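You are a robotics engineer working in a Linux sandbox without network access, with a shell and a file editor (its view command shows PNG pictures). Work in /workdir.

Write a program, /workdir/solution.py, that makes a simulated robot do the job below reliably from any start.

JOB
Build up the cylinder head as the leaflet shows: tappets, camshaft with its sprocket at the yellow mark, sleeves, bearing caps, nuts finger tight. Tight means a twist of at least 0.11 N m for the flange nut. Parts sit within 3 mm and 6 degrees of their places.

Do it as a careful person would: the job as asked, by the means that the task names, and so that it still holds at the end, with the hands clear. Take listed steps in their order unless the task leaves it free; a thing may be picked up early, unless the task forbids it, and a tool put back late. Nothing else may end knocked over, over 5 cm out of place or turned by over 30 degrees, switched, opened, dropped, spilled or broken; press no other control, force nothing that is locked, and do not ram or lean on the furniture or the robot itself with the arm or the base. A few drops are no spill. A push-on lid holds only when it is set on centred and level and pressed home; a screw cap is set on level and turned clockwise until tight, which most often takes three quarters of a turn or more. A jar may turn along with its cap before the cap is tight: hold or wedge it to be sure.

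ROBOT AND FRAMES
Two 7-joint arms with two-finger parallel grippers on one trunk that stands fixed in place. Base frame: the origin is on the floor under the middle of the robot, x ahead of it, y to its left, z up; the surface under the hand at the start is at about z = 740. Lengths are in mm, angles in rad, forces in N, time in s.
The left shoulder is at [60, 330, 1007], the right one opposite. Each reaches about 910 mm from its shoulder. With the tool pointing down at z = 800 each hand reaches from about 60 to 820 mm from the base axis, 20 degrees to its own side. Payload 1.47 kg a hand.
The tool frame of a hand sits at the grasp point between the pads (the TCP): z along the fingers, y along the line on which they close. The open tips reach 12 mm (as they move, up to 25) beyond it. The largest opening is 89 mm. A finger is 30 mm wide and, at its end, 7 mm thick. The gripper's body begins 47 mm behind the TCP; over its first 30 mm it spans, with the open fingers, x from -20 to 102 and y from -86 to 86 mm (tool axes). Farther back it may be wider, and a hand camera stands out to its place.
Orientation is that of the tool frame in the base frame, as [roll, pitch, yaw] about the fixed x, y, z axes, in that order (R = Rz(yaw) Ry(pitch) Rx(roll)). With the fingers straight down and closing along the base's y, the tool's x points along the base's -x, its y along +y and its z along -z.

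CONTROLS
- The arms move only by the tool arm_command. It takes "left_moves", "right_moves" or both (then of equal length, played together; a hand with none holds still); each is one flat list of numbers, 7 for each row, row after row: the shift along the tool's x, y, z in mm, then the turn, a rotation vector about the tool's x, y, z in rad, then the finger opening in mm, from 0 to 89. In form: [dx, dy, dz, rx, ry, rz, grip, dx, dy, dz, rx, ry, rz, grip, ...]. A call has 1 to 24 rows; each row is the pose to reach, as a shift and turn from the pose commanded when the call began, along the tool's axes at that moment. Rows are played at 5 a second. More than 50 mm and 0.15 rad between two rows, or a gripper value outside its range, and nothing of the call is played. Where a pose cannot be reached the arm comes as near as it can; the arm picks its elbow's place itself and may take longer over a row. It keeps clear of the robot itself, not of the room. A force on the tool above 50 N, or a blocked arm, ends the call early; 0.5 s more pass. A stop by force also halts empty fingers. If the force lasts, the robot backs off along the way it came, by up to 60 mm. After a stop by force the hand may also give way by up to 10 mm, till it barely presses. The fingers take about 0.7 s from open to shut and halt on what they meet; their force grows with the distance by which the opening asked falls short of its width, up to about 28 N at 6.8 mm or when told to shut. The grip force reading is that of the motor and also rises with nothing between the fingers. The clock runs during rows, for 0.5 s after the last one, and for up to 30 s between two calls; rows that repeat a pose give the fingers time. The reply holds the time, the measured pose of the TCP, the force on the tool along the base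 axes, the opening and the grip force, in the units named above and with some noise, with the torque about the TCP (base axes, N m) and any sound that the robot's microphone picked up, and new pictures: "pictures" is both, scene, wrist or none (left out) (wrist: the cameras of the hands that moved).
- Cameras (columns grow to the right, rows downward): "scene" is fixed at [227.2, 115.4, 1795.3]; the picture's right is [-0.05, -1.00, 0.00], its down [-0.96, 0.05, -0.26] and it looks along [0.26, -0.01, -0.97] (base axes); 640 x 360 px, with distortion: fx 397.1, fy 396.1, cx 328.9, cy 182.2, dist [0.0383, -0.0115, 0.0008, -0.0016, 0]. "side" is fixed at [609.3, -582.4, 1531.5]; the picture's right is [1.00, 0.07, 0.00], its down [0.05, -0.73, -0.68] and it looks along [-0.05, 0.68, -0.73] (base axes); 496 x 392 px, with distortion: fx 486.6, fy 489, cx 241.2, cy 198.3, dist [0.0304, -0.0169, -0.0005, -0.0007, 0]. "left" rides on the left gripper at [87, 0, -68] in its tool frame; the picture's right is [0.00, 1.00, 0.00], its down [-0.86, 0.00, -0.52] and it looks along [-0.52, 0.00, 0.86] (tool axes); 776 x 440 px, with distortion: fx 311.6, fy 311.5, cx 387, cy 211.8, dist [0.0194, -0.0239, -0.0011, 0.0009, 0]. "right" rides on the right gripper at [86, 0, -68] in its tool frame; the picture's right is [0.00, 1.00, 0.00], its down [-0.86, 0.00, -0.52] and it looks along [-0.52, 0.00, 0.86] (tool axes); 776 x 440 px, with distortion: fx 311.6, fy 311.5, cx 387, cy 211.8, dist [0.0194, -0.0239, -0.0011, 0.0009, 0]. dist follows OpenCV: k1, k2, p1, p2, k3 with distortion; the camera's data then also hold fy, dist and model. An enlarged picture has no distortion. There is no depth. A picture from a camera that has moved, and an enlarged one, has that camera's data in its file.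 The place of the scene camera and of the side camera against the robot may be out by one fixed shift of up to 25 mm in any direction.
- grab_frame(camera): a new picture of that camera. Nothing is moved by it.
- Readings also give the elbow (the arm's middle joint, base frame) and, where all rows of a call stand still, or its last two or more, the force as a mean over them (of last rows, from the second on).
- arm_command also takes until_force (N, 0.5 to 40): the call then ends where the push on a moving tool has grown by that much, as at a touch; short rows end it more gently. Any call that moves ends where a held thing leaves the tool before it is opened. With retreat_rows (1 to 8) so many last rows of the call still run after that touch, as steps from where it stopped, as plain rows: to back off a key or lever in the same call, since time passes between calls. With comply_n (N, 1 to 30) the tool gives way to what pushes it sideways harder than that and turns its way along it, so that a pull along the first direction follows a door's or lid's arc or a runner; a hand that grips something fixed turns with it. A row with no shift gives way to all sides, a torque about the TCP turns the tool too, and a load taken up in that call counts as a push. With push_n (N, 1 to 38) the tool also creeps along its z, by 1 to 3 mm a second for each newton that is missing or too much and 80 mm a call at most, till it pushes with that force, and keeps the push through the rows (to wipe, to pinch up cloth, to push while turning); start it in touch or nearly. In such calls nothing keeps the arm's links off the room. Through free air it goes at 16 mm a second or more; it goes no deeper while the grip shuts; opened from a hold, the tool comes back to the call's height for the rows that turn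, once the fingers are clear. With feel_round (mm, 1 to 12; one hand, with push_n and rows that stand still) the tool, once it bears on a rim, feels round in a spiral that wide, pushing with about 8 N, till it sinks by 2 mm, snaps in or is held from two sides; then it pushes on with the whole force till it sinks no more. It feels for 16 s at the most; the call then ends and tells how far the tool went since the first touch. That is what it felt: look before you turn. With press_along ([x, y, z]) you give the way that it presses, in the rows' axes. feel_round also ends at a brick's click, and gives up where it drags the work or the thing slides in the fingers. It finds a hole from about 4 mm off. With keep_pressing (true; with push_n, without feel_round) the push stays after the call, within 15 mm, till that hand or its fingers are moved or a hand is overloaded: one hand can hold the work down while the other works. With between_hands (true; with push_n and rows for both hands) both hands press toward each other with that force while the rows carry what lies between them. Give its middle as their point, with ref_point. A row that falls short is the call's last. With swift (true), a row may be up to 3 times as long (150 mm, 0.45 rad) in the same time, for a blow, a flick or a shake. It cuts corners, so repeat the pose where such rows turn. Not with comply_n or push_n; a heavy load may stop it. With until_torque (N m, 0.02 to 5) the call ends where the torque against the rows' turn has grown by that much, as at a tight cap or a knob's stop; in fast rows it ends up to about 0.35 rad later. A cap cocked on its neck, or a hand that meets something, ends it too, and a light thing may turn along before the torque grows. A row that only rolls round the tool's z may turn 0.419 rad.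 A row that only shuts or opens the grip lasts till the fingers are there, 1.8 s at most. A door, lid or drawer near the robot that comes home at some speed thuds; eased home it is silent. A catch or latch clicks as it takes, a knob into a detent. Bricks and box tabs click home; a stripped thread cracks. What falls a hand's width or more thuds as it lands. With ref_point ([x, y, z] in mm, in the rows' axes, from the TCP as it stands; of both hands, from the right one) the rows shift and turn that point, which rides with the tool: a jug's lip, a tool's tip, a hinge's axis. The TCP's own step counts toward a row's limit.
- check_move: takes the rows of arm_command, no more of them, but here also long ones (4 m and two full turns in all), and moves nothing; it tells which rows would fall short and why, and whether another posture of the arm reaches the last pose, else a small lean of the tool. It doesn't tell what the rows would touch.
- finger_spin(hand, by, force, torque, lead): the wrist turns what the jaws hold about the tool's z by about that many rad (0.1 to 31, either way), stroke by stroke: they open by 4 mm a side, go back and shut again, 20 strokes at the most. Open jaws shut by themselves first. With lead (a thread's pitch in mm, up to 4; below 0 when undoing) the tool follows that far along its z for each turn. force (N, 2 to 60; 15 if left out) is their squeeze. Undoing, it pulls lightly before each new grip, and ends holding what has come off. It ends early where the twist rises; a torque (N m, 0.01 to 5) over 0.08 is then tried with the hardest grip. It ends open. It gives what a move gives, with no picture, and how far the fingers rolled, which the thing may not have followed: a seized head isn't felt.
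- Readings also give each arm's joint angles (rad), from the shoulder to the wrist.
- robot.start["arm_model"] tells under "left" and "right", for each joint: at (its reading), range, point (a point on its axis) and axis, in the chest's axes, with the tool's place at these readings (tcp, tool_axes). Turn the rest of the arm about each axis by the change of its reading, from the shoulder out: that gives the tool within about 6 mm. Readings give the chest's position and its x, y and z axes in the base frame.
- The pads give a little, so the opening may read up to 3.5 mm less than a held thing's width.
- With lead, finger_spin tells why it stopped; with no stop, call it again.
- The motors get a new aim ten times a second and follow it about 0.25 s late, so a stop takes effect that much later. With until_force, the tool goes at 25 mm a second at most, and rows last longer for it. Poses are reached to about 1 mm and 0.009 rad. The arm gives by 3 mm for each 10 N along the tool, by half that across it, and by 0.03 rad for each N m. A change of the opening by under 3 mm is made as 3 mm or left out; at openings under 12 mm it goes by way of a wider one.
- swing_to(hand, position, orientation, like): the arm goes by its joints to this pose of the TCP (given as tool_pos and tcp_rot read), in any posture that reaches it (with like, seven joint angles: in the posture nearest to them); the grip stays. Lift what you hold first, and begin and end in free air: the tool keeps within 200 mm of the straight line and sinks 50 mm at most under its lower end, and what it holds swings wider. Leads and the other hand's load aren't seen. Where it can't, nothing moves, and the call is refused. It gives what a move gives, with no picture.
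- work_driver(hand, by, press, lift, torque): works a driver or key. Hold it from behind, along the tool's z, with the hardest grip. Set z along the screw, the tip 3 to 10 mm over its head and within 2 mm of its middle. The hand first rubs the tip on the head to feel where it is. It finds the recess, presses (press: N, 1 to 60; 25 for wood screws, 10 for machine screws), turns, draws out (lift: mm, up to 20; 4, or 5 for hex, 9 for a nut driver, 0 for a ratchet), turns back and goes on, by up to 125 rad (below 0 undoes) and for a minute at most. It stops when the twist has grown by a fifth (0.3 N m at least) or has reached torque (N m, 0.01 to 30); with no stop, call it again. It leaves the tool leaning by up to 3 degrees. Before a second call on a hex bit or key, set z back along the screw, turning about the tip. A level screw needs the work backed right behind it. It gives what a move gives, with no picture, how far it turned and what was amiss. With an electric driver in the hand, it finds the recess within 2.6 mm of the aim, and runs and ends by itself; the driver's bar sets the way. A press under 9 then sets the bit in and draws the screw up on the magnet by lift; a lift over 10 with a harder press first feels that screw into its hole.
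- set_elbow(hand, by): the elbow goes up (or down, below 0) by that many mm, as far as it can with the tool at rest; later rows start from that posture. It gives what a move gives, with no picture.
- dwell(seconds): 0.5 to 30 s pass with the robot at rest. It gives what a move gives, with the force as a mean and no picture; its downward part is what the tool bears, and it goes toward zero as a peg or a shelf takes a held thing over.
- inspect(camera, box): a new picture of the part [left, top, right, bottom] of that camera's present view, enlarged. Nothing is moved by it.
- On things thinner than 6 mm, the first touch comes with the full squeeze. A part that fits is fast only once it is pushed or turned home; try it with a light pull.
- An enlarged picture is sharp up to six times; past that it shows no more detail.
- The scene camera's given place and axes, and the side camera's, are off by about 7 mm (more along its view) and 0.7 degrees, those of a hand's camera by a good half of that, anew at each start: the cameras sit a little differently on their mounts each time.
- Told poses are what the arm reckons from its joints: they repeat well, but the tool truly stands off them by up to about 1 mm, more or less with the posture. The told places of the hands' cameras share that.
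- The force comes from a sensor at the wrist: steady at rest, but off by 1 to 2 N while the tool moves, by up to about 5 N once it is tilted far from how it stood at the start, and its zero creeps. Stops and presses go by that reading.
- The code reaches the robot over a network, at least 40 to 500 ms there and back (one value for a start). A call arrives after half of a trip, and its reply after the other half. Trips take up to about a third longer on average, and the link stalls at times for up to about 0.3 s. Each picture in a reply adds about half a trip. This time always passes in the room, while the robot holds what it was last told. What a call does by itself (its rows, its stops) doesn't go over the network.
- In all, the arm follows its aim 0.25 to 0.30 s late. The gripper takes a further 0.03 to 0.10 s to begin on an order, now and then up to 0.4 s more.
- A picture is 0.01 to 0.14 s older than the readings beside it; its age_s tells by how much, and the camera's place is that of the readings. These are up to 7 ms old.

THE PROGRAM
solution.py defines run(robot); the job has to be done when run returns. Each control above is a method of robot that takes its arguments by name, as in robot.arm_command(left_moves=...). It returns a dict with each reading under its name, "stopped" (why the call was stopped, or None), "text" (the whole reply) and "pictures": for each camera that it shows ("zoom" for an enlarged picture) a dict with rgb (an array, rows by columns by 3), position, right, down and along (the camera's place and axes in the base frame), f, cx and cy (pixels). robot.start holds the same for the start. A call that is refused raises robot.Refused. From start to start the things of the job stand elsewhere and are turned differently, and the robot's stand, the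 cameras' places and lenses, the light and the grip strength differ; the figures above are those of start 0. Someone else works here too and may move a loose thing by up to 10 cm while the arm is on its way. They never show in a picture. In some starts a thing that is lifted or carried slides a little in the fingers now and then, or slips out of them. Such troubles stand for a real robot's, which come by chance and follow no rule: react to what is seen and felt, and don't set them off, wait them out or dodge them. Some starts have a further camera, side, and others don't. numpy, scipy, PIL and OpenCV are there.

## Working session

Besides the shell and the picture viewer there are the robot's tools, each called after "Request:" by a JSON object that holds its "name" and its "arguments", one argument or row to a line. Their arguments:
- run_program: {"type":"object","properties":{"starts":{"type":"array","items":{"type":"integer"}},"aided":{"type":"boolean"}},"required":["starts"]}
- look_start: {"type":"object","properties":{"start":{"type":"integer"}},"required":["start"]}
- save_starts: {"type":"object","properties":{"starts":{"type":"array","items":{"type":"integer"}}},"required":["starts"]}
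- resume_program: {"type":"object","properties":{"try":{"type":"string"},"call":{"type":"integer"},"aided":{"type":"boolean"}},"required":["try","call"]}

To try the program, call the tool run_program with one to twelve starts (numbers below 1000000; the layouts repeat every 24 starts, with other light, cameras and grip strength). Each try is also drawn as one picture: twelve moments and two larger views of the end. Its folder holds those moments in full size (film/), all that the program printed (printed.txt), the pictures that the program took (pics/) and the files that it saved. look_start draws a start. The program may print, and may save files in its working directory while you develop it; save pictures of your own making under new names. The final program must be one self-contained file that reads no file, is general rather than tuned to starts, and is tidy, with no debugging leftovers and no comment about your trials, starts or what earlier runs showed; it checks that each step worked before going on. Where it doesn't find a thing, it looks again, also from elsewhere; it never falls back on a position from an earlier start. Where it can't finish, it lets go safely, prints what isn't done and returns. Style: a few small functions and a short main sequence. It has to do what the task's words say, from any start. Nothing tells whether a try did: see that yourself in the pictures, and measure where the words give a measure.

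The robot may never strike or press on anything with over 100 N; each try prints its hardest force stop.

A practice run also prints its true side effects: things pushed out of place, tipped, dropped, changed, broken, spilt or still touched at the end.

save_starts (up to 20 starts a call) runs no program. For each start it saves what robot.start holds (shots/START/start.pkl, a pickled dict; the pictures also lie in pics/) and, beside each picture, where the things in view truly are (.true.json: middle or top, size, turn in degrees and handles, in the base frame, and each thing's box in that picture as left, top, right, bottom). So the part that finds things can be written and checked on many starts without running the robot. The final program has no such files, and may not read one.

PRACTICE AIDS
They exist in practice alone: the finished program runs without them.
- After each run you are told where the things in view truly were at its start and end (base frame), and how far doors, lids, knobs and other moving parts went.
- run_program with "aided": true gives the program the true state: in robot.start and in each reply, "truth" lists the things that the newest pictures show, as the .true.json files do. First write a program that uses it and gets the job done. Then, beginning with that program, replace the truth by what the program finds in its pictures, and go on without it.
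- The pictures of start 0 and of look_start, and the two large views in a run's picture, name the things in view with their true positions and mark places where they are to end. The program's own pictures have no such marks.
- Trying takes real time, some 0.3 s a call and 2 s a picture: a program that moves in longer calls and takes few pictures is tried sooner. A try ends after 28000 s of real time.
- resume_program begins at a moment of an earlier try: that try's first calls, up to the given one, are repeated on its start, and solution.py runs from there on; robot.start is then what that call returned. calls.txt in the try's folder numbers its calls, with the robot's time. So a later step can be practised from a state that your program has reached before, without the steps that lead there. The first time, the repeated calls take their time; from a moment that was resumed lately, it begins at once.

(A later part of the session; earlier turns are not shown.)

View /workdir/runs/056_start132/film.png

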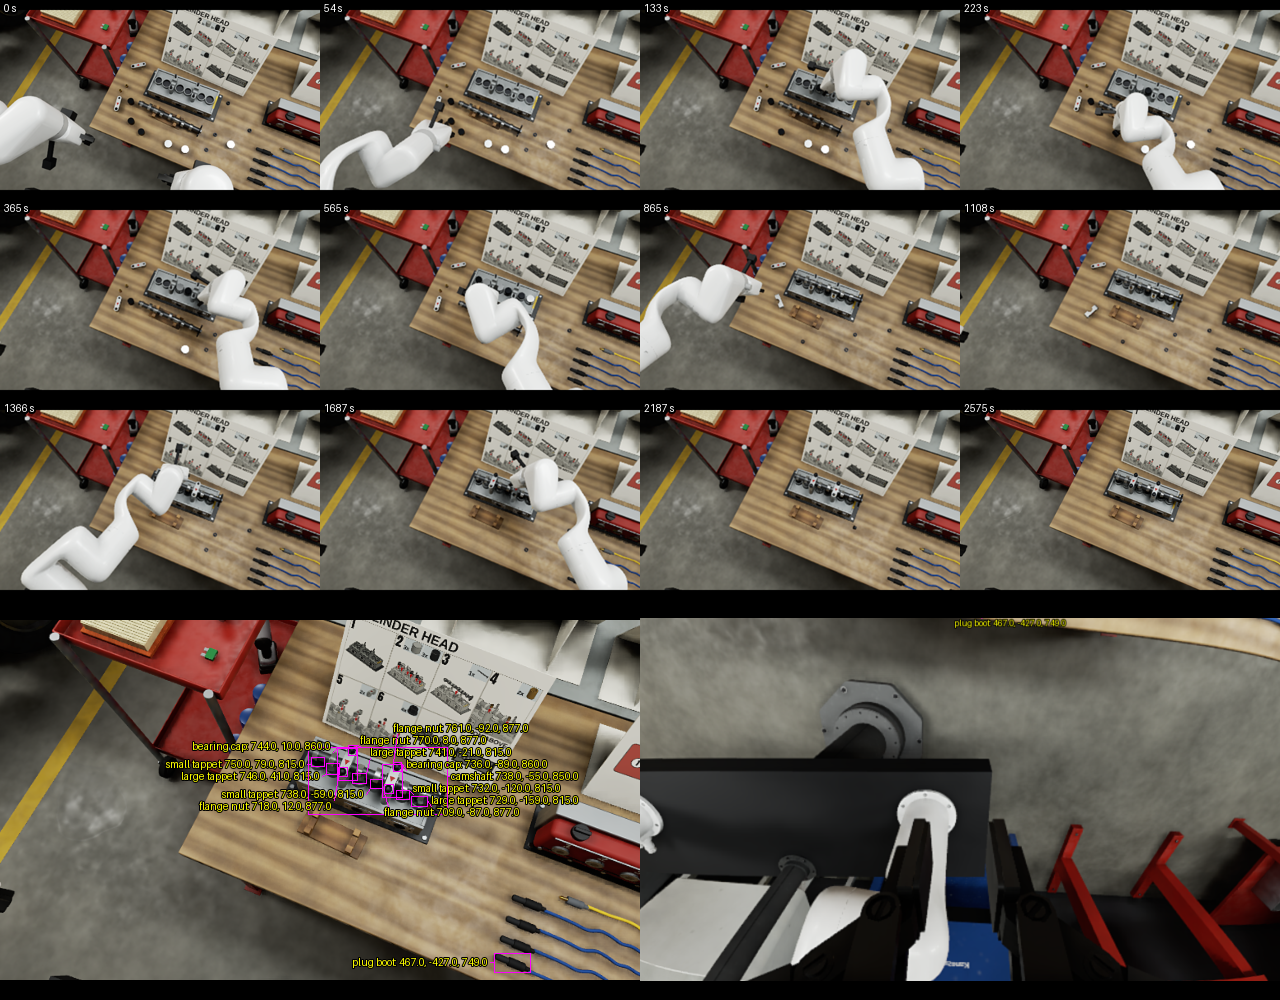

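Request:
{"name": "run_program", "arguments": {
  "starts": [128,130,131,134,136,137,138,139,140,143,144,145]
}}

```text
start 128: the program ran to its end; ended at 1875 s after 811 calls; force stops 0; side effects: none; picture: runs/057_start128/film.png
truly, at the start (base frame, mm): small tappet middle [474.0, 70.0, 754.0], turned -139.0 degrees; large tappet middle [457.0, -163.0, 754.0], turned 167.0 degrees; large tappet middle [399.0, -191.0, 754.0], turned -6.0 degrees; small tappet middle [427.0, -13.0, 754.0], turned 68.0 degrees; small tappet middle [475.0, -95.0, 754.0], turned -97.0 degrees; large tappet middle [464.0, -267.0, 754.0], turned -53.0 degrees; camshaft middle [548.0, -72.0, 774.0], turned -87.0 degrees; dowel sleeve middle [541.0, 193.0, 748.0], turned 114.0 degrees; bearing cap middle [697.0, 171.0, 750.0], turned 76.0 degrees; dowel sleeve middle [556.0, 137.0, 748.0], turned 115.0 degrees; bearing cap middle [698.0, 113.0, 750.0], turned -63.0 degrees; flange nut middle [576.0, -278.0, 746.0], turned 19.0 degrees; flange nut middle [702.0, -337.0, 746.0], turned 46.0 degrees; flange nut middle [531.0, -266.0, 746.0], turned -73.0 degrees; flange nut middle [644.0, -487.0, 746.0], turned -9.0 degrees; camshaft rest middle [546.0, -57.0, 757.0], turned -87.0 degrees
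truly, at the end (base frame, mm): small tappet middle [674.0, -181.0, 815.0], turned -91.0 degrees; large tappet middle [676.0, -81.0, 815.0], turned -123.0 degrees; large tappet middle [674.0, -219.0, 815.0], turned 44.0 degrees; small tappet middle [677.0, 19.0, 815.0], turned 107.0 degrees; small tappet middle [675.0, -119.0, 815.0], turned -36.0 degrees; large tappet middle [676.0, -19.0, 815.0], turned -102.0 degrees; camshaft middle [675.0, -115.0, 849.0], turned -91.0 degrees; dowel sleeve middle [649.0, -150.0, 853.0], turned 147.0 degrees; bearing cap middle [675.0, -150.0, 860.0], turned -91.0 degrees; dowel sleeve middle [650.0, -50.0, 853.0], turned 77.0 degrees; bearing cap middle [676.0, -50.0, 860.0], turned -91.0 degrees; flange nut middle [701.0, -150.0, 877.0], turned -43.0 degrees; flange nut middle [702.0, -50.0, 877.0], turned 72.0 degrees; flange nut middle [650.0, -50.0, 877.0], turned -39.0 degrees; flange nut middle [649.0, -150.0, 877.0], turned 130.0 degrees; plug boot middle [434.0, -508.0, 749.0], turned 179.0 degrees

start 130: the program ran to its end; ended at 1748 s after 826 calls; force stops 0; side effects: none; picture: runs/057_start130/film.png
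truly, at the start (base frame, mm): small tappet middle [439.0, 256.0, 754.0], turned 9.0 degrees; large tappet middle [419.0, -14.0, 754.0], turned -94.0 degrees; large tappet middle [395.0, -74.0, 754.0], turned 12.0 degrees; small tappet middle [550.0, 195.0, 754.0], turned -70.0 degrees; small tappet middle [441.0, 135.0, 754.0], turned 105.0 degrees; large tappet middle [490.0, -268.0, 754.0], turned -87.0 degrees; camshaft middle [517.0, -42.0, 774.0], turned -90.0 degrees; dowel sleeve middle [494.0, 300.0, 748.0], turned -50.0 degrees; bearing cap middle [580.0, 273.0, 750.0], turned 80.0 degrees; dowel sleeve middle [427.0, 178.0, 748.0], turned -136.0 degrees; bearing cap middle [765.0, 229.0, 750.0], turned -129.0 degrees; flange nut middle [585.0, -244.0, 746.0], turned -130.0 degrees; flange nut middle [699.0, -262.0, 746.0], turned 178.0 degrees; flange nut middle [617.0, -321.0, 746.0], turned 73.0 degrees; flange nut middle [780.0, -306.0, 746.0], turned -163.0 degrees; camshaft rest middle [517.0, -26.0, 757.0], turned -90.0 degrees
truly, at the end (base frame, mm): small tappet middle [674.0, 116.0, 815.0], turned -65.0 degrees; large tappet middle [670.0, 16.0, 815.0], turned -65.0 degrees; large tappet middle [673.0, 78.0, 815.0], turned -11.0 degrees; small tappet middle [665.0, -84.0, 815.0], turned -12.0 degrees; small tappet middle [668.0, -22.0, 815.0], turned 101.0 degrees; large tappet middle [663.0, -122.0, 815.0], turned -32.0 degrees; camshaft middle [668.0, -19.0, 850.0], turned -93.0 degrees; dowel sleeve middle [641.0, -52.0, 853.0], turned 12.0 degrees; bearing cap middle [666.0, -53.0, 860.0], turned -92.0 degrees; dowel sleeve middle [645.0, 48.0, 853.0], turned -173.0 degrees; bearing cap middle [672.0, 47.0, 860.0], turned -93.0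 degrees; flange nut middle [692.0, -54.0, 877.0], turned -154.0 degrees; flange nut middle [697.0, 46.0, 877.0], turned 140.0 degrees; flange nut middle [641.0, -52.0, 877.0], turned -71.0 degrees; flange nut middle [645.0, 48.0, 877.0], turned -92.0 degrees; plug boot middle [412.0, -401.0, 749.0], turned 177.0 degrees

start 131: the program ran to its end; ended at 2053 s after 827 calls; force stops 0; side effects: none; picture: runs/057_start131/film.png
truly, at the start (base frame, mm): small tappet middle [490.0, 261.0, 754.0], turned 18.0 degrees; large tappet middle [495.0, 101.0, 754.0], turned -92.0 degrees; large tappet middle [485.0, -144.0, 754.0], turned 19.0 degrees; small tappet middle [462.0, 177.0, 754.0], turned -142.0 degrees; small tappet middle [474.0, 46.0, 754.0], turned -117.0 degrees; large tappet middle [492.0, -236.0, 754.0], turned -35.0 degrees; camshaft middle [562.0, 33.0, 774.0], turned -94.0 degrees; dowel sleeve middle [484.0, 343.0, 748.0], turned -150.0 degrees; bearing cap middle [776.0, 295.0, 750.0], turned -80.0 degrees; dowel sleeve middle [595.0, 270.0, 748.0], turned -118.0 degrees; bearing cap middle [716.0, 247.0, 750.0], turned 78.0 degrees; flange nut middle [476.0, -52.0, 746.0], turned 33.0 degrees; flange nut middle [666.0, -204.0, 746.0], turned 109.0 degrees; flange nut middle [581.0, -249.0, 746.0], turned -40.0 degrees; flange nut middle [619.0, -201.0, 746.0], turned 51.0 degrees; camshaft rest middle [562.0, 49.0, 757.0], turned -94.0 degrees
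truly, at the end (base frame, mm): small tappet middle [688.0, 149.0, 815.0], turned -53.0 degrees; large tappet middle [688.0, 111.0, 815.0], turned -156.0 degrees; large tappet middle [686.0, 49.0, 815.0], turned -30.0 degrees; small tappet middle [683.0, -51.0, 815.0], turned -102.0 degrees; small tappet middle [685.0, 11.0, 815.0], turned -69.0 degrees; large tappet middle [683.0, -89.0, 815.0], turned 114.0 degrees; camshaft middle [685.0, 14.0, 850.0], turned -91.0 degrees; dowel sleeve middle [658.0, -19.0, 853.0], turned -73.0 degrees; bearing cap middle [687.0, 80.0, 860.0], turned -91.0 degrees; dowel sleeve middle [661.0, 80.0, 853.0], turned -106.0 degrees; bearing cap middle [684.0, -20.0, 860.0], turned -91.0 degrees; flange nut middle [713.0, 79.0, 877.0], turned 150.0 degrees; flange nut middle [658.0, -19.0, 877.0], turned 140.0 degrees; flange nut middle [661.0, 81.0, 877.0], turned 76.0 degrees; flange nut middle [710.0, -21.0, 877.0], turned 147.0 degrees; plug boot middle [438.0, -374.0, 749.0], turned 179.0 degrees

start 134: the program ran to its end; ended at 1994 s after 877 calls; force stops 0; side effects: none; picture: runs/057_start134/film.png
truly, at the start (base frame, mm): small tappet middle [370.0, 150.0, 754.0], turned -105.0 degrees; large tappet middle [333.0, -70.0, 754.0], turned 161.0 degrees; large tappet middle [300.0, -164.0, 754.0], turned 53.0 degrees; small tappet middle [365.0, 23.0, 754.0], turned 164.0 degrees; small tappet middle [296.0, 4.0, 754.0], turned -32.0 degrees; large tappet middle [334.0, -233.0, 754.0], turned -106.0 degrees; camshaft middle [420.0, -81.0, 774.0], turned -96.0 degrees; dowel sleeve middle [420.0, 165.0, 748.0], turned -45.0 degrees; bearing cap middle [666.0, 170.0, 750.0], turned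 -31.0 degrees; dowel sleeve middle [511.0, 187.0, 748.0], turned 20.0 degrees; bearing cap middle [481.0, 143.0, 750.0], turned -82.0 degrees; flange nut middle [495.0, -298.0, 746.0], turned 40.0 degrees; flange nut middle [629.0, -275.0, 746.0], turned 61.0 degrees; flange nut middle [453.0, -315.0, 746.0], turned 135.0 degrees; flange nut middle [487.0, -363.0, 746.0], turned 55.0 degrees; camshaft rest middle [421.0, -65.0, 757.0], turned -96.0 degrees
truly, at the end (base frame, mm): small tappet middle [542.0, -169.0, 815.0], turned -85.0 degrees; large tappet middle [553.0, -69.0, 815.0], turned 128.0 degrees; large tappet middle [559.0, -7.0, 815.0], turned 20.0 degrees; small tappet middle [549.0, -107.0, 815.0], turned -159.0 degrees; small tappet middle [563.0, 30.0, 815.0], turned -9.0 degrees; large tappet middle [538.0, -207.0, 815.0], turned -177.0 degrees; camshaft middle [549.0, -104.0, 850.0], turned -96.0 degrees; dowel sleeve middle [530.0, -36.0, 853.0], turned -104.0 degrees; bearing cap middle [545.0, -137.0, 860.0], turned -96.0 degrees; dowel sleeve middle [520.0, -135.0, 853.0], turned -28.0 degrees; bearing cap middle [556.0, -38.0, 860.0], turned -96.0 degrees; flange nut middle [582.0, -41.0, 877.0], turned 145.0 degrees; flange nut middle [571.0, -141.0, 877.0], turned 23.0 degrees; flange nut middle [520.0, -135.0, 877.0], turned -105.0 degrees; flange nut middle [530.0, -36.0, 877.0], turned 85.0 degrees; plug boot middle [309.0, -475.0, 749.0], turned -6.0 degrees

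start 136: the program ran to its end; ended at 2082 s after 909 calls; force stops 0; side effects: none; picture: runs/057_start136/film.png
truly, at the start (base frame, mm): small tappet middle [501.0, 152.0, 754.0], turned 16.0 degrees; large tappet middle [482.0, -151.0, 754.0], turned 47.0 degrees; large tappet middle [449.0, -90.0, 754.0], turned -2.0 degrees; small tappet middle [499.0, 68.0, 754.0], turned -67.0 degrees; small tappet middle [432.0, -28.0, 754.0], turned 106.0 degrees; large tappet middle [474.0, -287.0, 754.0], turned -114.0 degrees; camshaft middle [555.0, -79.0, 774.0], turned -94.0 degrees; dowel sleeve middle [564.0, 176.0, 748.0], turned -109.0 degrees; bearing cap middle [624.0, 247.0, 750.0], turned 50.0 degrees; dowel sleeve middle [626.0, 190.0, 748.0], turned -81.0 degrees; bearing cap middle [714.0, 164.0, 750.0], turned -54.0 degrees; flange nut middle [645.0, -281.0, 746.0], turned -70.0 degrees; flange nut middle [694.0, -283.0, 746.0], turned 122.0 degrees; flange nut middle [603.0, -267.0, 746.0], turned -151.0 degrees; flange nut middle [566.0, -400.0, 746.0], turned -91.0 degrees; camshaft rest middle [555.0, -63.0, 757.0], turned -94.0 degrees
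truly, at the end (base frame, mm): small tappet middle [689.0, -154.0, 815.0], turned 53.0 degrees; large tappet middle [696.0, -54.0, 815.0], turned -157.0 degrees; large tappet middle [701.0, 8.0, 815.0], turned -102.0 degrees; small tappet middle [694.0, -92.0, 815.0], turned 21.0 degrees; small tappet middle [703.0, 46.0, 815.0], turned 13.0 degrees; large tappet middle [686.0, -192.0, 815.0], turned -56.0 degrees; camshaft middle [693.0, -89.0, 850.0], turned -94.0 degrees; dowel sleeve middle [673.0, -21.0, 853.0], turned -110.0 degrees; bearing cap middle [691.0, -123.0, 860.0], turned -94.0 degrees; dowel sleeve middle [666.0, -121.0, 853.0], turned 178.0 degrees; bearing cap middle [698.0, -23.0, 860.0], turned -94.0 degrees; flange nut middle [672.0, -21.0, 877.0], turned 76.0 degrees; flange nut middle [724.0, -25.0, 877.0], turned -156.0 degrees; flange nut middle [717.0, -125.0, 877.0], turned 136.0 degrees; flange nut middle [665.0, -121.0, 877.0], turned 7.0 degrees; plug boot middle [429.0, -465.0, 749.0], turned 176.0 degrees

start 137: the program ran to its end; ended at 2217 s after 902 calls; force stops 0; side effects: none; picture: runs/057_start137/film.png
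truly, at the start (base frame, mm): small tappet middle [345.0, 59.0, 754.0], turned -29.0 degrees; large tappet middle [349.0, -143.0, 754.0], turned -14.0 degrees; large tappet middle [340.0, -215.0, 754.0], turned -67.0 degrees; small tappet middle [326.0, -18.0, 754.0], turned -78.0 degrees; small tappet middle [347.0, -88.0, 754.0], turned -95.0 degrees; large tappet middle [501.0, -355.0, 754.0], turned -57.0 degrees; camshaft middle [432.0, -74.0, 774.0], turned -82.0 degrees; dowel sleeve middle [490.0, 197.0, 748.0], turned 136.0 degrees; bearing cap middle [654.0, 136.0, 750.0], turned 106.0 degrees; dowel sleeve middle [516.0, 162.0, 748.0], turned 165.0 degrees; bearing cap middle [556.0, 129.0, 750.0], turned 9.0 degrees; flange nut middle [565.0, -305.0, 746.0], turned 142.0 degrees; flange nut middle [699.0, -180.0, 746.0], turned -157.0 degrees; flange nut middle [610.0, -415.0, 746.0], turned -88.0 degrees; flange nut middle [703.0, -295.0, 746.0], turned -104.0 degrees; camshaft rest middle [429.0, -58.0, 757.0], turned -82.0 degrees
truly, at the end (base frame, mm): small tappet middle [593.0, -117.0, 815.0], turned 12.0 degrees; large tappet middle [587.0, -17.0, 815.0], turned -43.0 degrees; large tappet middle [591.0, -79.0, 815.0], turned -89.0 degrees; small tappet middle [597.0, -179.0, 815.0], turned 0.0 degrees; small tappet middle [585.0, 21.0, 815.0], turned -113.0 degrees; large tappet middle [599.0, -217.0, 815.0], turned 17.0 degrees; camshaft middle [593.0, -114.0, 850.0], turned -87.0 degrees; dowel sleeve middle [569.0, -149.0, 853.0], turned 121.0 degrees; bearing cap middle [596.0, -147.0, 860.0], turned -87.0 degrees; dowel sleeve middle [564.0, -49.0, 853.0], turned 161.0 degrees; bearing cap middle [590.0, -48.0, 860.0], turned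 -86.0 degrees; flange nut middle [615.0, -46.0, 877.0], turned -105.0 degrees; flange nut middle [569.0, -149.0, 877.0], turned -106.0 degrees; flange nut middle [563.0, -49.0, 877.0], turned -155.0 degrees; flange nut middle [621.0, -146.0, 877.0], turned 4.0 degrees; plug boot middle [378.0, -520.0, 749.0], turned -177.0 degrees

start 138: the program ran to its end; ended at 1732 s after 809 calls; force stops 0; side effects: none; picture: runs/057_start138/film.png
truly, at the start (base frame, mm): small tappet middle [446.0, 113.0, 754.0], turned -119.0 degrees; large tappet middle [459.0, -134.0, 754.0], turned -55.0 degrees; large tappet middle [479.0, -253.0, 754.0], turned -79.0 degrees; small tappet middle [449.0, 19.0, 754.0], turned -67.0 degrees; small tappet middle [450.0, -35.0, 754.0], turned 82.0 degrees; large tappet middle [469.0, -350.0, 754.0], turned 8.0 degrees; camshaft middle [556.0, -95.0, 774.0], turned -91.0 degrees; dowel sleeve middle [491.0, 211.0, 748.0], turned -93.0 degrees; bearing cap middle [594.0, 197.0, 750.0], turned -159.0 degrees; dowel sleeve middle [595.0, 132.0, 748.0], turned -180.0 degrees; bearing cap middle [687.0, 174.0, 750.0], turned -97.0 degrees; flange nut middle [611.0, -366.0, 746.0], turned -131.0 degrees; flange nut middle [645.0, -313.0, 746.0], turned 11.0 degrees; flange nut middle [607.0, -324.0, 746.0], turned -27.0 degrees; flange nut middle [554.0, -284.0, 746.0], turned -146.0 degrees; camshaft rest middle [555.0, -79.0, 757.0], turned -91.0 degrees
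truly, at the end (base frame, mm): small tappet middle [674.0, 47.0, 815.0], turned -80.0 degrees; large tappet middle [673.0, -53.0, 815.0], turned -84.0 degrees; large tappet middle [674.0, 9.0, 815.0], turned -130.0 degrees; small tappet middle [673.0, -91.0, 815.0], turned -27.0 degrees; small tappet middle [672.0, -153.0, 815.0], turned 135.0 degrees; large tappet middle [672.0, -192.0, 815.0], turned 78.0 degrees; camshaft middle [673.0, -89.0, 850.0], turned -90.0 degrees; dowel sleeve middle [647.0, -123.0, 853.0], turned -85.0 degrees; bearing cap middle [672.0, -123.0, 860.0], turned -90.0 degrees; dowel sleeve middle [648.0, -22.0, 853.0], turned 119.0 degrees; bearing cap middle [674.0, -22.0, 860.0], turned -91.0 degrees; flange nut middle [700.0, -23.0, 877.0], turned -153.0 degrees; flange nut middle [699.0, -123.0, 877.0], turned 78.0 degrees; flange nut middle [648.0, -22.0, 877.0], turned 20.0 degrees; flange nut middle [647.0, -122.0, 877.0], turned -109.0 degrees; plug boot middle [433.0, -481.0, 749.0], turned 180.0 degrees

start 139: the program ran to its end; ended at 2083 s after 800 calls; force stops 0; side effects: none; picture: runs/057_start139/film.png
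truly, at the start (base frame, mm): small tappet middle [503.0, 54.0, 754.0], turned -9.0 degrees; large tappet middle [414.0, -147.0, 754.0], turned 107.0 degrees; large tappet middle [412.0, -231.0, 754.0], turned -102.0 degrees; small tappet middle [415.0, -4.0, 754.0], turned 120.0 degrees; small tappet middle [430.0, -58.0, 754.0], turned -106.0 degrees; large tappet middle [411.0, -384.0, 754.0], turned -37.0 degrees; camshaft middle [517.0, -136.0, 774.0], turned -95.0 degrees; dowel sleeve middle [439.0, 154.0, 748.0], turned -108.0 degrees; bearing cap middle [680.0, 149.0, 750.0], turned -43.0 degrees; dowel sleeve middle [557.0, 37.0, 748.0], turned -108.0 degrees; bearing cap middle [626.0, 86.0, 750.0], turned -104.0 degrees; flange nut middle [493.0, -338.0, 746.0], turned -120.0 degrees; flange nut middle [676.0, -331.0, 746.0], turned -114.0 degrees; flange nut middle [580.0, -363.0, 746.0], turned -172.0 degrees; flange nut middle [635.0, -347.0, 746.0], turned 141.0 degrees; camshaft rest middle [518.0, -120.0, 757.0], turned -95.0 degrees
truly, at the end (base frame, mm): small tappet middle [655.0, -144.0, 815.0], turned 3.0 degrees; large tappet middle [658.0, -107.0, 815.0], turned 166.0 degrees; large tappet middle [664.0, -45.0, 815.0], turned -37.0 degrees; small tappet middle [667.0, -7.0, 815.0], turned -131.0 degrees; small tappet middle [649.0, -206.0, 815.0], turned -69.0 degrees; large tappet middle [646.0, -244.0, 815.0], turned 39.0 degrees; camshaft middle [655.0, -141.0, 850.0], turned -95.0 degrees; dowel sleeve middle [627.0, -173.0, 854.0], turned -131.0 degrees; bearing cap middle [653.0, -175.0, 860.0], turned -95.0 degrees; dowel sleeve middle [635.0, -74.0, 853.0], turned -139.0 degrees; bearing cap middle [661.0, -76.0, 860.0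], turned -95.0 degrees; flange nut middle [635.0, -74.0, 877.0], turned -44.0 degrees; flange nut middle [687.0, -78.0, 877.0], turned -37.0 degrees; flange nut middle [678.0, -178.0, 877.0], turned -111.0 degrees; flange nut middle [627.0, -173.0, 877.0], turned -114.0 degrees; plug boot middle [385.0, -514.0, 749.0], turned 175.0 degrees

start 140: the program ran to its end; ended at 2151 s after 835 calls; force stops 0; side effects: none; picture: runs/057_start140/film.png
truly, at the start (base frame, mm): small tappet middle [287.0, 202.0, 754.0], turned -132.0 degrees; large tappet middle [251.0, -107.0, 754.0], turned -65.0 degrees; large tappet middle [273.0, -170.0, 754.0], turned -92.0 degrees; small tappet middle [253.0, 86.0, 754.0], turned -118.0 degrees; small tappet middle [286.0, 27.0, 754.0], turned 133.0 degrees; large tappet middle [289.0, -288.0, 754.0], turned -126.0 degrees; camshaft middle [353.0, -78.0, 774.0], turned -90.0 degrees; dowel sleeve middle [448.0, 248.0, 748.0], turned -2.0 degrees; bearing cap middle [427.0, 170.0, 750.0], turned 119.0 degrees; dowel sleeve middle [243.0, 144.0, 748.0], turned 42.0 degrees; bearing cap middle [540.0, 182.0, 750.0], turned -74.0 degrees; flange nut middle [287.0, -226.0, 746.0], turned 162.0 degrees; flange nut middle [596.0, -140.0, 746.0], turned -21.0 degrees; flange nut middle [389.0, -344.0, 746.0], turned -170.0 degrees; flange nut middle [590.0, -219.0, 746.0], turned 79.0 degrees; camshaft rest middle [352.0, -62.0, 757.0], turned -90.0 degrees
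truly, at the end (base frame, mm): small tappet middle [483.0, 51.0, 815.0], turned -123.0 degrees; large tappet middle [484.0, 13.0, 815.0], turned -82.0 degrees; large tappet middle [484.0, -49.0, 815.0], turned -115.0 degrees; small tappet middle [485.0, -149.0, 815.0], turned -97.0 degrees; small tappet middle [485.0, -87.0, 815.0], turned 164.0 degrees; large tappet middle [486.0, -187.0, 815.0], turned -121.0 degrees; camshaft middle [485.0, -83.0, 849.0], turned -89.0 degrees; dowel sleeve middle [459.0, -118.0, 853.0], turned -34.0 degrees; bearing cap middle [485.0, -117.0, 860.0], turned -90.0 degrees; dowel sleeve middle [458.0, -18.0, 853.0], turned -26.0 degrees; bearing cap middle [484.0, -18.0, 860.0], turned -90.0 degrees; flange nut middle [510.0, -18.0, 877.0], turned -163.0 degrees; flange nut middle [458.0, -18.0, 877.0], turned -49.0 degrees; flange nut middle [459.0, -118.0, 877.0], turned -133.0 degrees; flange nut middle [511.0, -118.0, 877.0], turned -164.0 degrees; plug boot middle [289.0, -480.0, 749.0], turned 0.0 degrees

start 143: the program ran to its end; ended at 2032 s after 803 calls; force stops 0; side effects: none; picture: runs/057_start143/film.png
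truly, at the start (base frame, mm): small tappet middle [475.0, 87.0, 754.0], turned 33.0 degrees; large tappet middle [435.0, -139.0, 754.0], turned -94.0 degrees; large tappet middle [430.0, -192.0, 754.0], turned -94.0 degrees; small tappet middle [442.0, 163.0, 754.0], turned 2.0 degrees; small tappet middle [458.0, 7.0, 754.0], turned 82.0 degrees; large tappet middle [446.0, -348.0, 754.0], turned -85.0 degrees; camshaft middle [532.0, -109.0, 774.0], turned -90.0 degrees; dowel sleeve middle [575.0, 75.0, 748.0], turned -87.0 degrees; bearing cap middle [631.0, 170.0, 750.0], turned -82.0 degrees; dowel sleeve middle [532.0, 89.0, 748.0], turned -71.0 degrees; bearing cap middle [610.0, 123.0, 750.0], turned -82.0 degrees; flange nut middle [577.0, -293.0, 746.0], turned -178.0 degrees; flange nut middle [656.0, -310.0, 746.0], turned 54.0 degrees; flange nut middle [531.0, -342.0, 746.0], turned 37.0 degrees; flange nut middle [602.0, -399.0, 746.0], turned 126.0 degrees; camshaft rest middle [531.0, -93.0, 757.0], turned -90.0 degrees
truly, at the end (base frame, mm): small tappet middle [672.0, -173.0, 815.0], turned 74.0 degrees; large tappet middle [671.0, -73.0, 815.0], turned -56.0 degrees; large tappet middle [671.0, -11.0, 815.0], turned -108.0 degrees; small tappet middle [670.0, 27.0, 815.0], turned 85.0 degrees; small tappet middle [671.0, -111.0, 815.0], turned 133.0 degrees; large tappet middle [672.0, -211.0, 815.0], turned -13.0 degrees; camshaft middle [671.0, -109.0, 850.0], turned -90.0 degrees; dowel sleeve middle [645.0, -42.0, 853.0], turned -101.0 degrees; bearing cap middle [672.0, -142.0, 860.0], turned -90.0 degrees; dowel sleeve middle [646.0, -142.0, 853.0], turned -107.0 degrees; bearing cap middle [672.0, -42.0, 860.0], turned -90.0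 degrees; flange nut middle [697.0, -42.0, 877.0], turned 126.0 degrees; flange nut middle [645.0, -42.0, 877.0], turned 22.0 degrees; flange nut middle [646.0, -142.0, 877.0], turned 71.0 degrees; flange nut middle [698.0, -142.0, 877.0], turned -100.0 degrees; plug boot middle [436.0, -503.0, 749.0], turned -180.0 degrees

start 144: the program ran to its end; ended at 1811 s after 786 calls; force stops 0; side effects: none; picture: runs/057_start144/film.png
truly, at the start (base frame, mm): small tappet middle [468.0, 260.0, 754.0], turned 34.0 degrees; large tappet middle [439.0, 50.0, 754.0], turned 5.0 degrees; large tappet middle [467.0, -10.0, 754.0], turned -71.0 degrees; small tappet middle [419.0, 204.0, 754.0], turned -128.0 degrees; small tappet middle [472.0, 105.0, 754.0], turned -176.0 degrees; large tappet middle [500.0, -145.0, 754.0], turned -95.0 degrees; camshaft middle [544.0, 51.0, 774.0], turned -87.0 degrees; dowel sleeve middle [457.0, 325.0, 748.0], turned -48.0 degrees; bearing cap middle [615.0, 351.0, 750.0], turned -121.0 degrees; dowel sleeve middle [555.0, 277.0, 748.0], turned 46.0 degrees; bearing cap middle [747.0, 364.0, 750.0], turned 74.0 degrees; flange nut middle [615.0, -173.0, 746.0], turned 3.0 degrees; flange nut middle [611.0, -133.0, 746.0], turned -50.0 degrees; flange nut middle [670.0, -209.0, 746.0], turned -29.0 degrees; flange nut middle [590.0, -211.0, 746.0], turned 65.0 degrees; camshaft rest middle [542.0, 67.0, 757.0], turned -87.0 degrees
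truly, at the end (base frame, mm): small tappet middle [679.0, 8.0, 815.0], turned 81.0 degrees; large tappet middle [675.0, 171.0, 815.0], turned -43.0 degrees; large tappet middle [676.0, 108.0, 815.0], turned -117.0 degrees; small tappet middle [674.0, 208.0, 815.0], turned 175.0 degrees; small tappet middle [678.0, 71.0, 815.0], turned 46.0 degrees; large tappet middle [681.0, -29.0, 815.0], turned -167.0 degrees; camshaft middle [677.0, 74.0, 850.0], turned -88.0 degrees; dowel sleeve middle [653.0, 39.0, 853.0], turned 27.0 degrees; bearing cap middle [675.0, 139.0, 860.0], turned -89.0 degrees; dowel sleeve middle [650.0, 139.0, 853.0], turned 59.0 degrees; bearing cap middle [678.0, 40.0, 860.0], turned -88.0 degrees; flange nut middle [705.0, 40.0, 877.0], turned 26.0 degrees; flange nut middle [702.0, 140.0, 877.0], turned -28.0 degrees; flange nut middle [653.0, 39.0, 877.0], turned 23.0 degrees; flange nut middle [650.0, 139.0, 877.0], turned 142.0 degrees; plug boot middle [452.0, -327.0, 749.0], turned -178.0 degrees

start 145: the program ran to its end; ended at 1959 s after 860 calls; force stops 0; side effects: none; picture: runs/057_start145/film.png
truly, at the start (base frame, mm): small tappet middle [458.0, 168.0, 754.0], turned -21.0 degrees; large tappet middle [477.0, -54.0, 754.0], turned -102.0 degrees; large tappet middle [510.0, -229.0, 754.0], turned -111.0 degrees; small tappet middle [475.0, 92.0, 754.0], turned -133.0 degrees; small tappet middle [475.0, 16.0, 754.0], turned -159.0 degrees; large tappet middle [451.0, -239.0, 754.0], turned -104.0 degrees; camshaft middle [546.0, -7.0, 774.0], turned -89.0 degrees; dowel sleeve middle [555.0, 260.0, 748.0], turned -161.0 degrees; bearing cap middle [614.0, 304.0, 750.0], turned 85.0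 degrees; dowel sleeve middle [515.0, 221.0, 748.0], turned -95.0 degrees; bearing cap middle [636.0, 236.0, 750.0], turned 73.0 degrees; flange nut middle [624.0, -197.0, 746.0], turned -157.0 degrees; flange nut middle [745.0, -246.0, 746.0], turned 91.0 degrees; flange nut middle [636.0, -315.0, 746.0], turned -16.0 degrees; flange nut middle [776.0, -197.0, 746.0], turned 158.0 degrees; camshaft rest middle [545.0, 9.0, 757.0], turned -89.0 degrees
truly, at the end (base frame, mm): small tappet middle [685.0, -85.0, 815.0], turned 21.0 degrees; large tappet middle [681.0, 14.0, 815.0], turned 156.0 degrees; large tappet middle [687.0, -123.0, 815.0], turned -46.0 degrees; small tappet middle [683.0, -23.0, 815.0], turned -43.0 degrees; small tappet middle [677.0, 115.0, 815.0], turned 160.0 degrees; large tappet middle [678.0, 76.0, 815.0], turned -142.0 degrees; camshaft middle [683.0, -20.0, 850.0], turned -88.0 degrees; dowel sleeve middle [654.0, 44.0, 853.0], turned -168.0 degrees; bearing cap middle [684.0, -54.0, 860.0], turned -88.0 degrees; dowel sleeve middle [658.0, -55.0, 853.0], turned -87.0 degrees; bearing cap middle [680.0, 46.0, 860.0], turned -88.0 degrees; flange nut middle [706.0, 47.0, 877.0], turned -36.0 degrees; flange nut middle [710.0, -53.0, 877.0], turned 82.0 degrees; flange nut middle [654.0, 45.0, 877.0], turned 144.0 degrees; flange nut middle [658.0, -55.0, 877.0], turned 154.0 degrees; plug boot middle [462.0, -424.0, 749.0], turned -178.0 degrees
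```

```bash
cd /workdir; wc -c runs/057_*/printed.txt | tail -13; cmp solution.py bak/solution_056.py && cmp solution.py runs/057_start145/solution.py && echo "same as tested"; for d in runs/056_* runs/057_*; do echo "$d calls $(wc -l < $d/calls.txt) frames $(grep -c grab_frame $d/calls.txt)"; done
```

```text
0 runs/057_start128/printed.txt
0 runs/057_start130/printed.txt
0 runs/057_start131/printed.txt
0 runs/057_start134/printed.txt
0 runs/057_start136/printed.txt
0 runs/057_start137/printed.txt
0 runs/057_start138/printed.txt
0 runs/057_start139/printed.txt
0 runs/057_start140/printed.txt
0 runs/057_start143/printed.txt
0 runs/057_start144/printed.txt
0 runs/057_start145/printed.txt
0 total
same as tested
runs/056_start108 calls 844 frames 29
runs/056_start117 calls 882 frames 28
runs/056_start124 calls 854 frames 36
runs/056_start125 calls 797 frames 27
runs/056_start126 calls 916 frames 34
runs/056_start127 calls 870 frames 33
runs/056_start129 calls 854 frames 28
runs/056_start132 calls 1080 frames 43
runs/056_start133 calls 886 frames 32
runs/056_start135 calls 852 frames 29
runs/056_start141 calls 923 frames 41
runs/056_start142 calls 866 frames 33
runs/057_start128 calls 811 frames 32
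runs/057_start130 calls 826 frames 27
runs/057_start131 calls 827 frames 31
runs/057_start134 calls 877 frames 37
runs/057_start136 calls 909 frames 31
runs/057_start137 calls 902 frames 32
runs/057_start138 calls 809 frames 26
runs/057_start139 calls 800 frames 27
runs/057_start140 calls 835 frames 30
runs/057_start143 calls 803 frames 27
runs/057_start144 calls 786 frames 26
runs/057_start145 calls 860 frames 30
```

View /workdir/runs/057_start137/film.png

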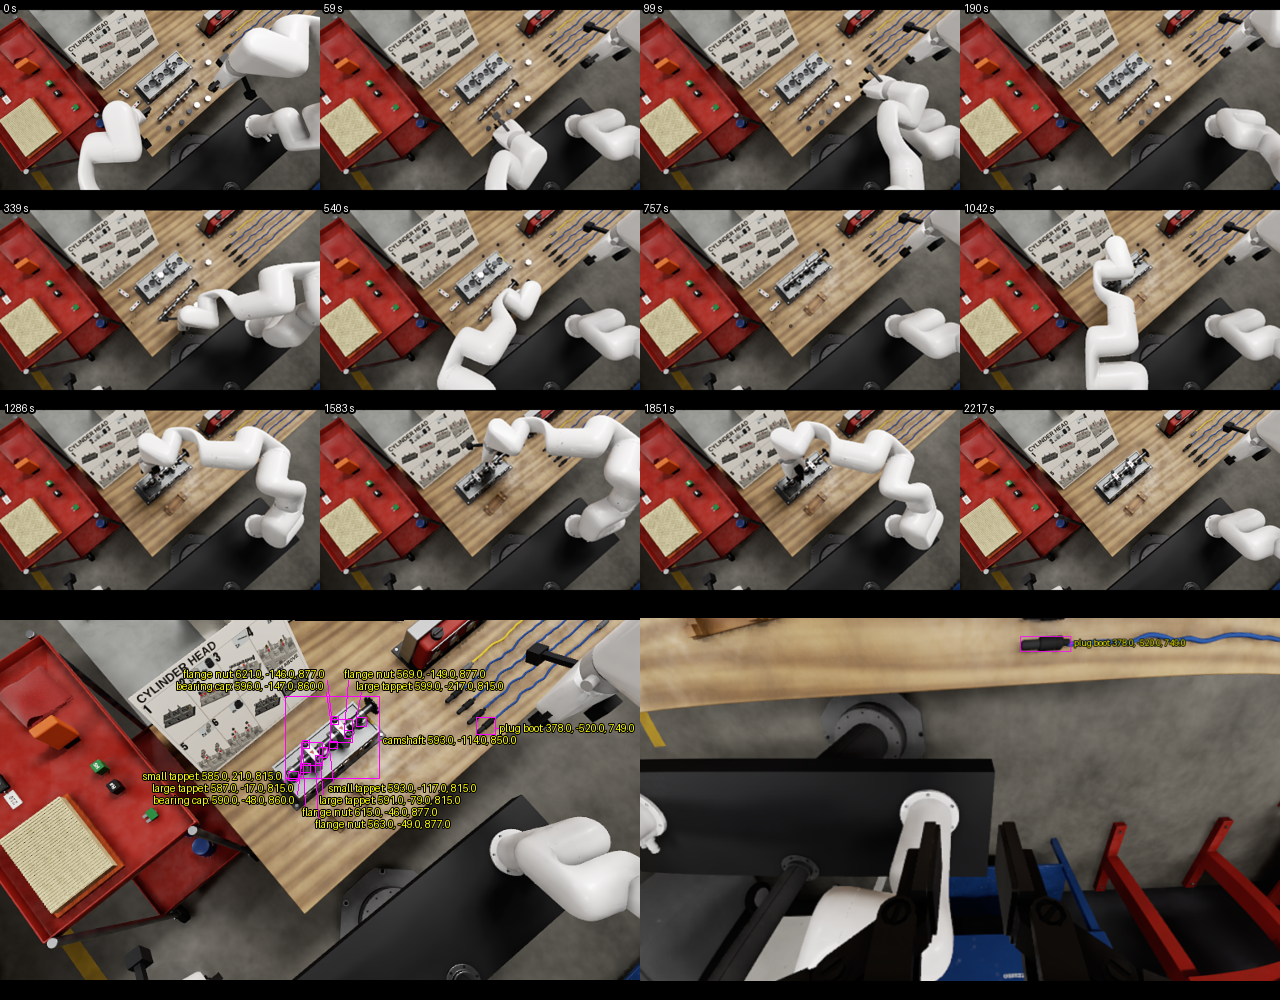

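```bash
cd /workdir; python3 -c "
import cv2,glob,numpy as np
fs=sorted(glob.glob('runs/056_start132/film/*.png'));print(fs)
ims=[cv2.resize(cv2.imread(fs[i])[70:300,170:500],None,fx=2.6,fy=2.6,interpolation=cv2.INTER_CUBIC) for i in (5,6,7,10)]
cv2.imwrite('w/m.png',np.vstack([np.hstack(ims[:2]),np.hstack(ims[2:])]))"
```

```text
['runs/056_start132/film/00_0s.png', 'runs/056_start132/film/01_54s.png', 'runs/056_start132/film/02_133s.png', 'runs/056_start132/film/03_223s.png', 'runs/056_start132/film/04_365s.png', 'runs/056_start132/film/05_565s.png', 'runs/056_start132/film/06_865s.png', 'runs/056_start132/film/07_1108s.png', 'runs/056_start132/film/08_1366s.png', 'runs/056_start132/film/09_1687s.png', 'runs/056_start132/film/10_2187s.png', 'runs/056_start132/film/11_2575s.png']
```

View /workdir/w/m.png

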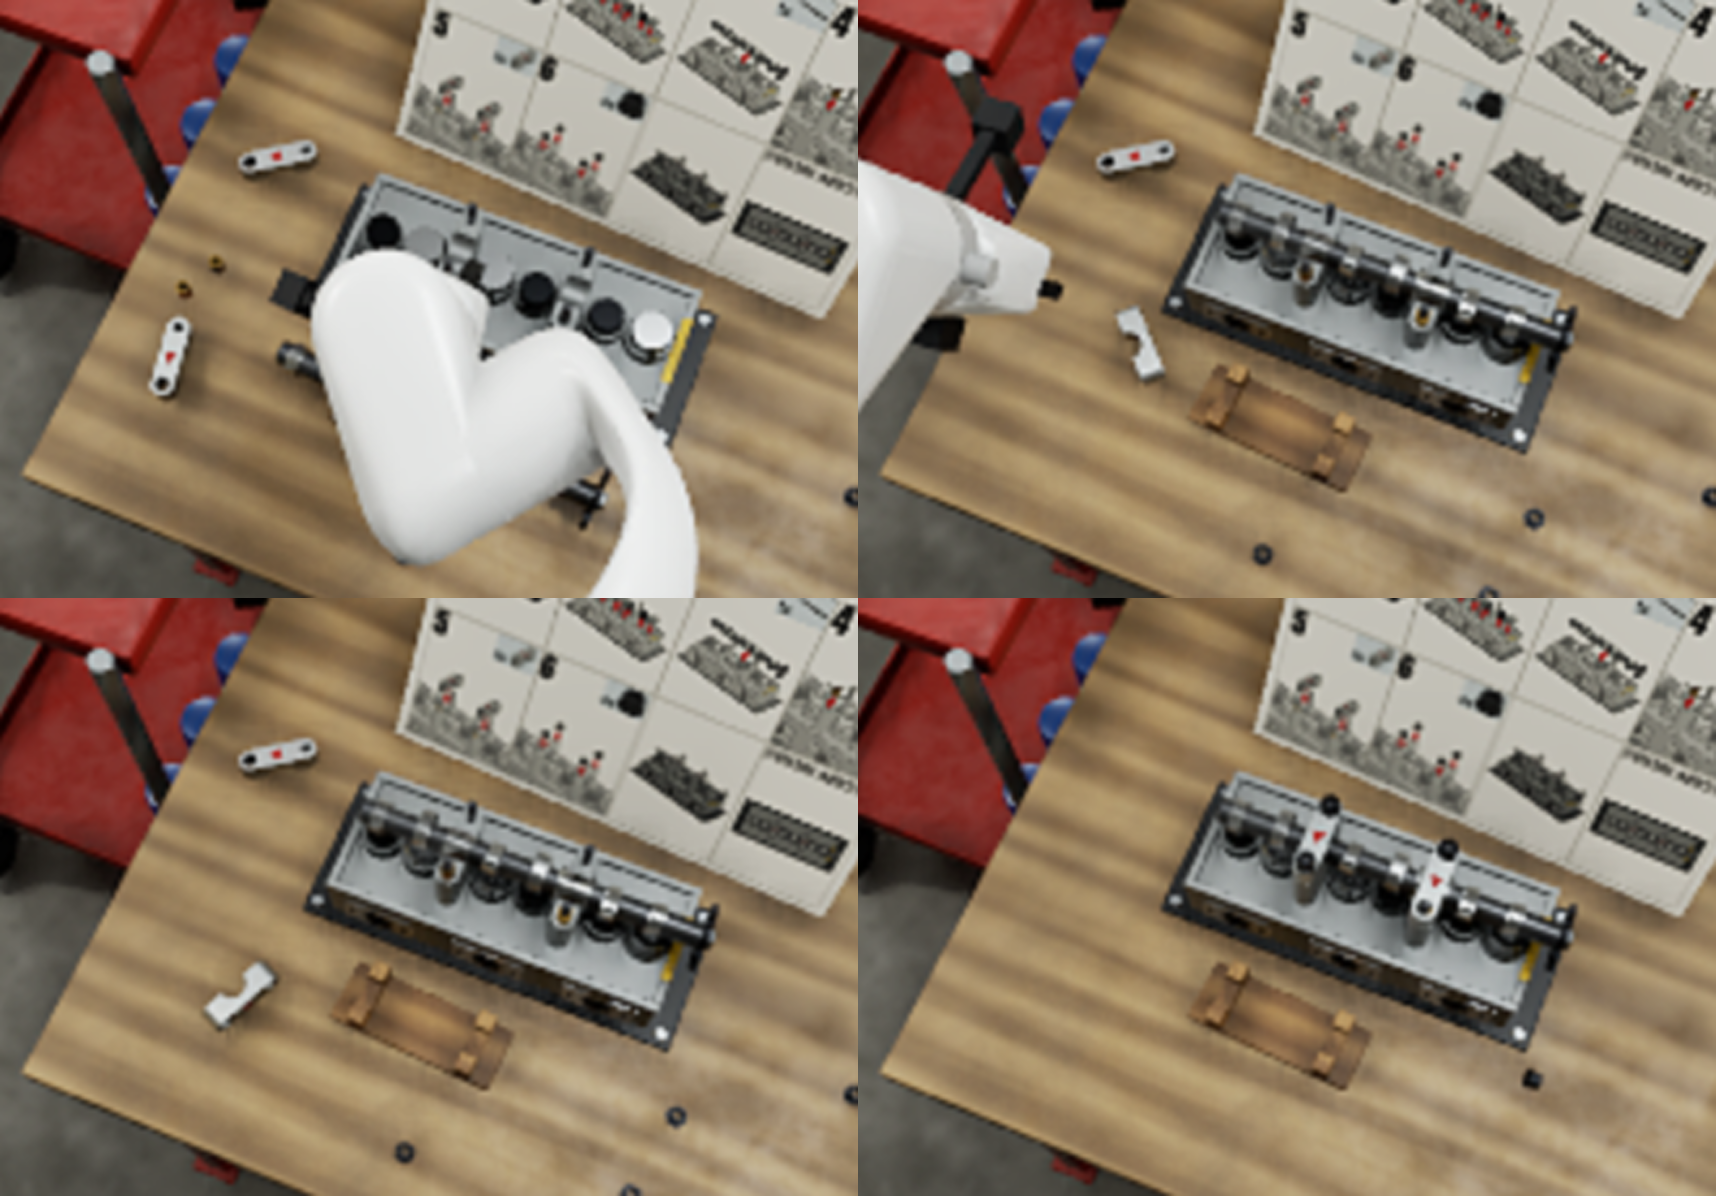

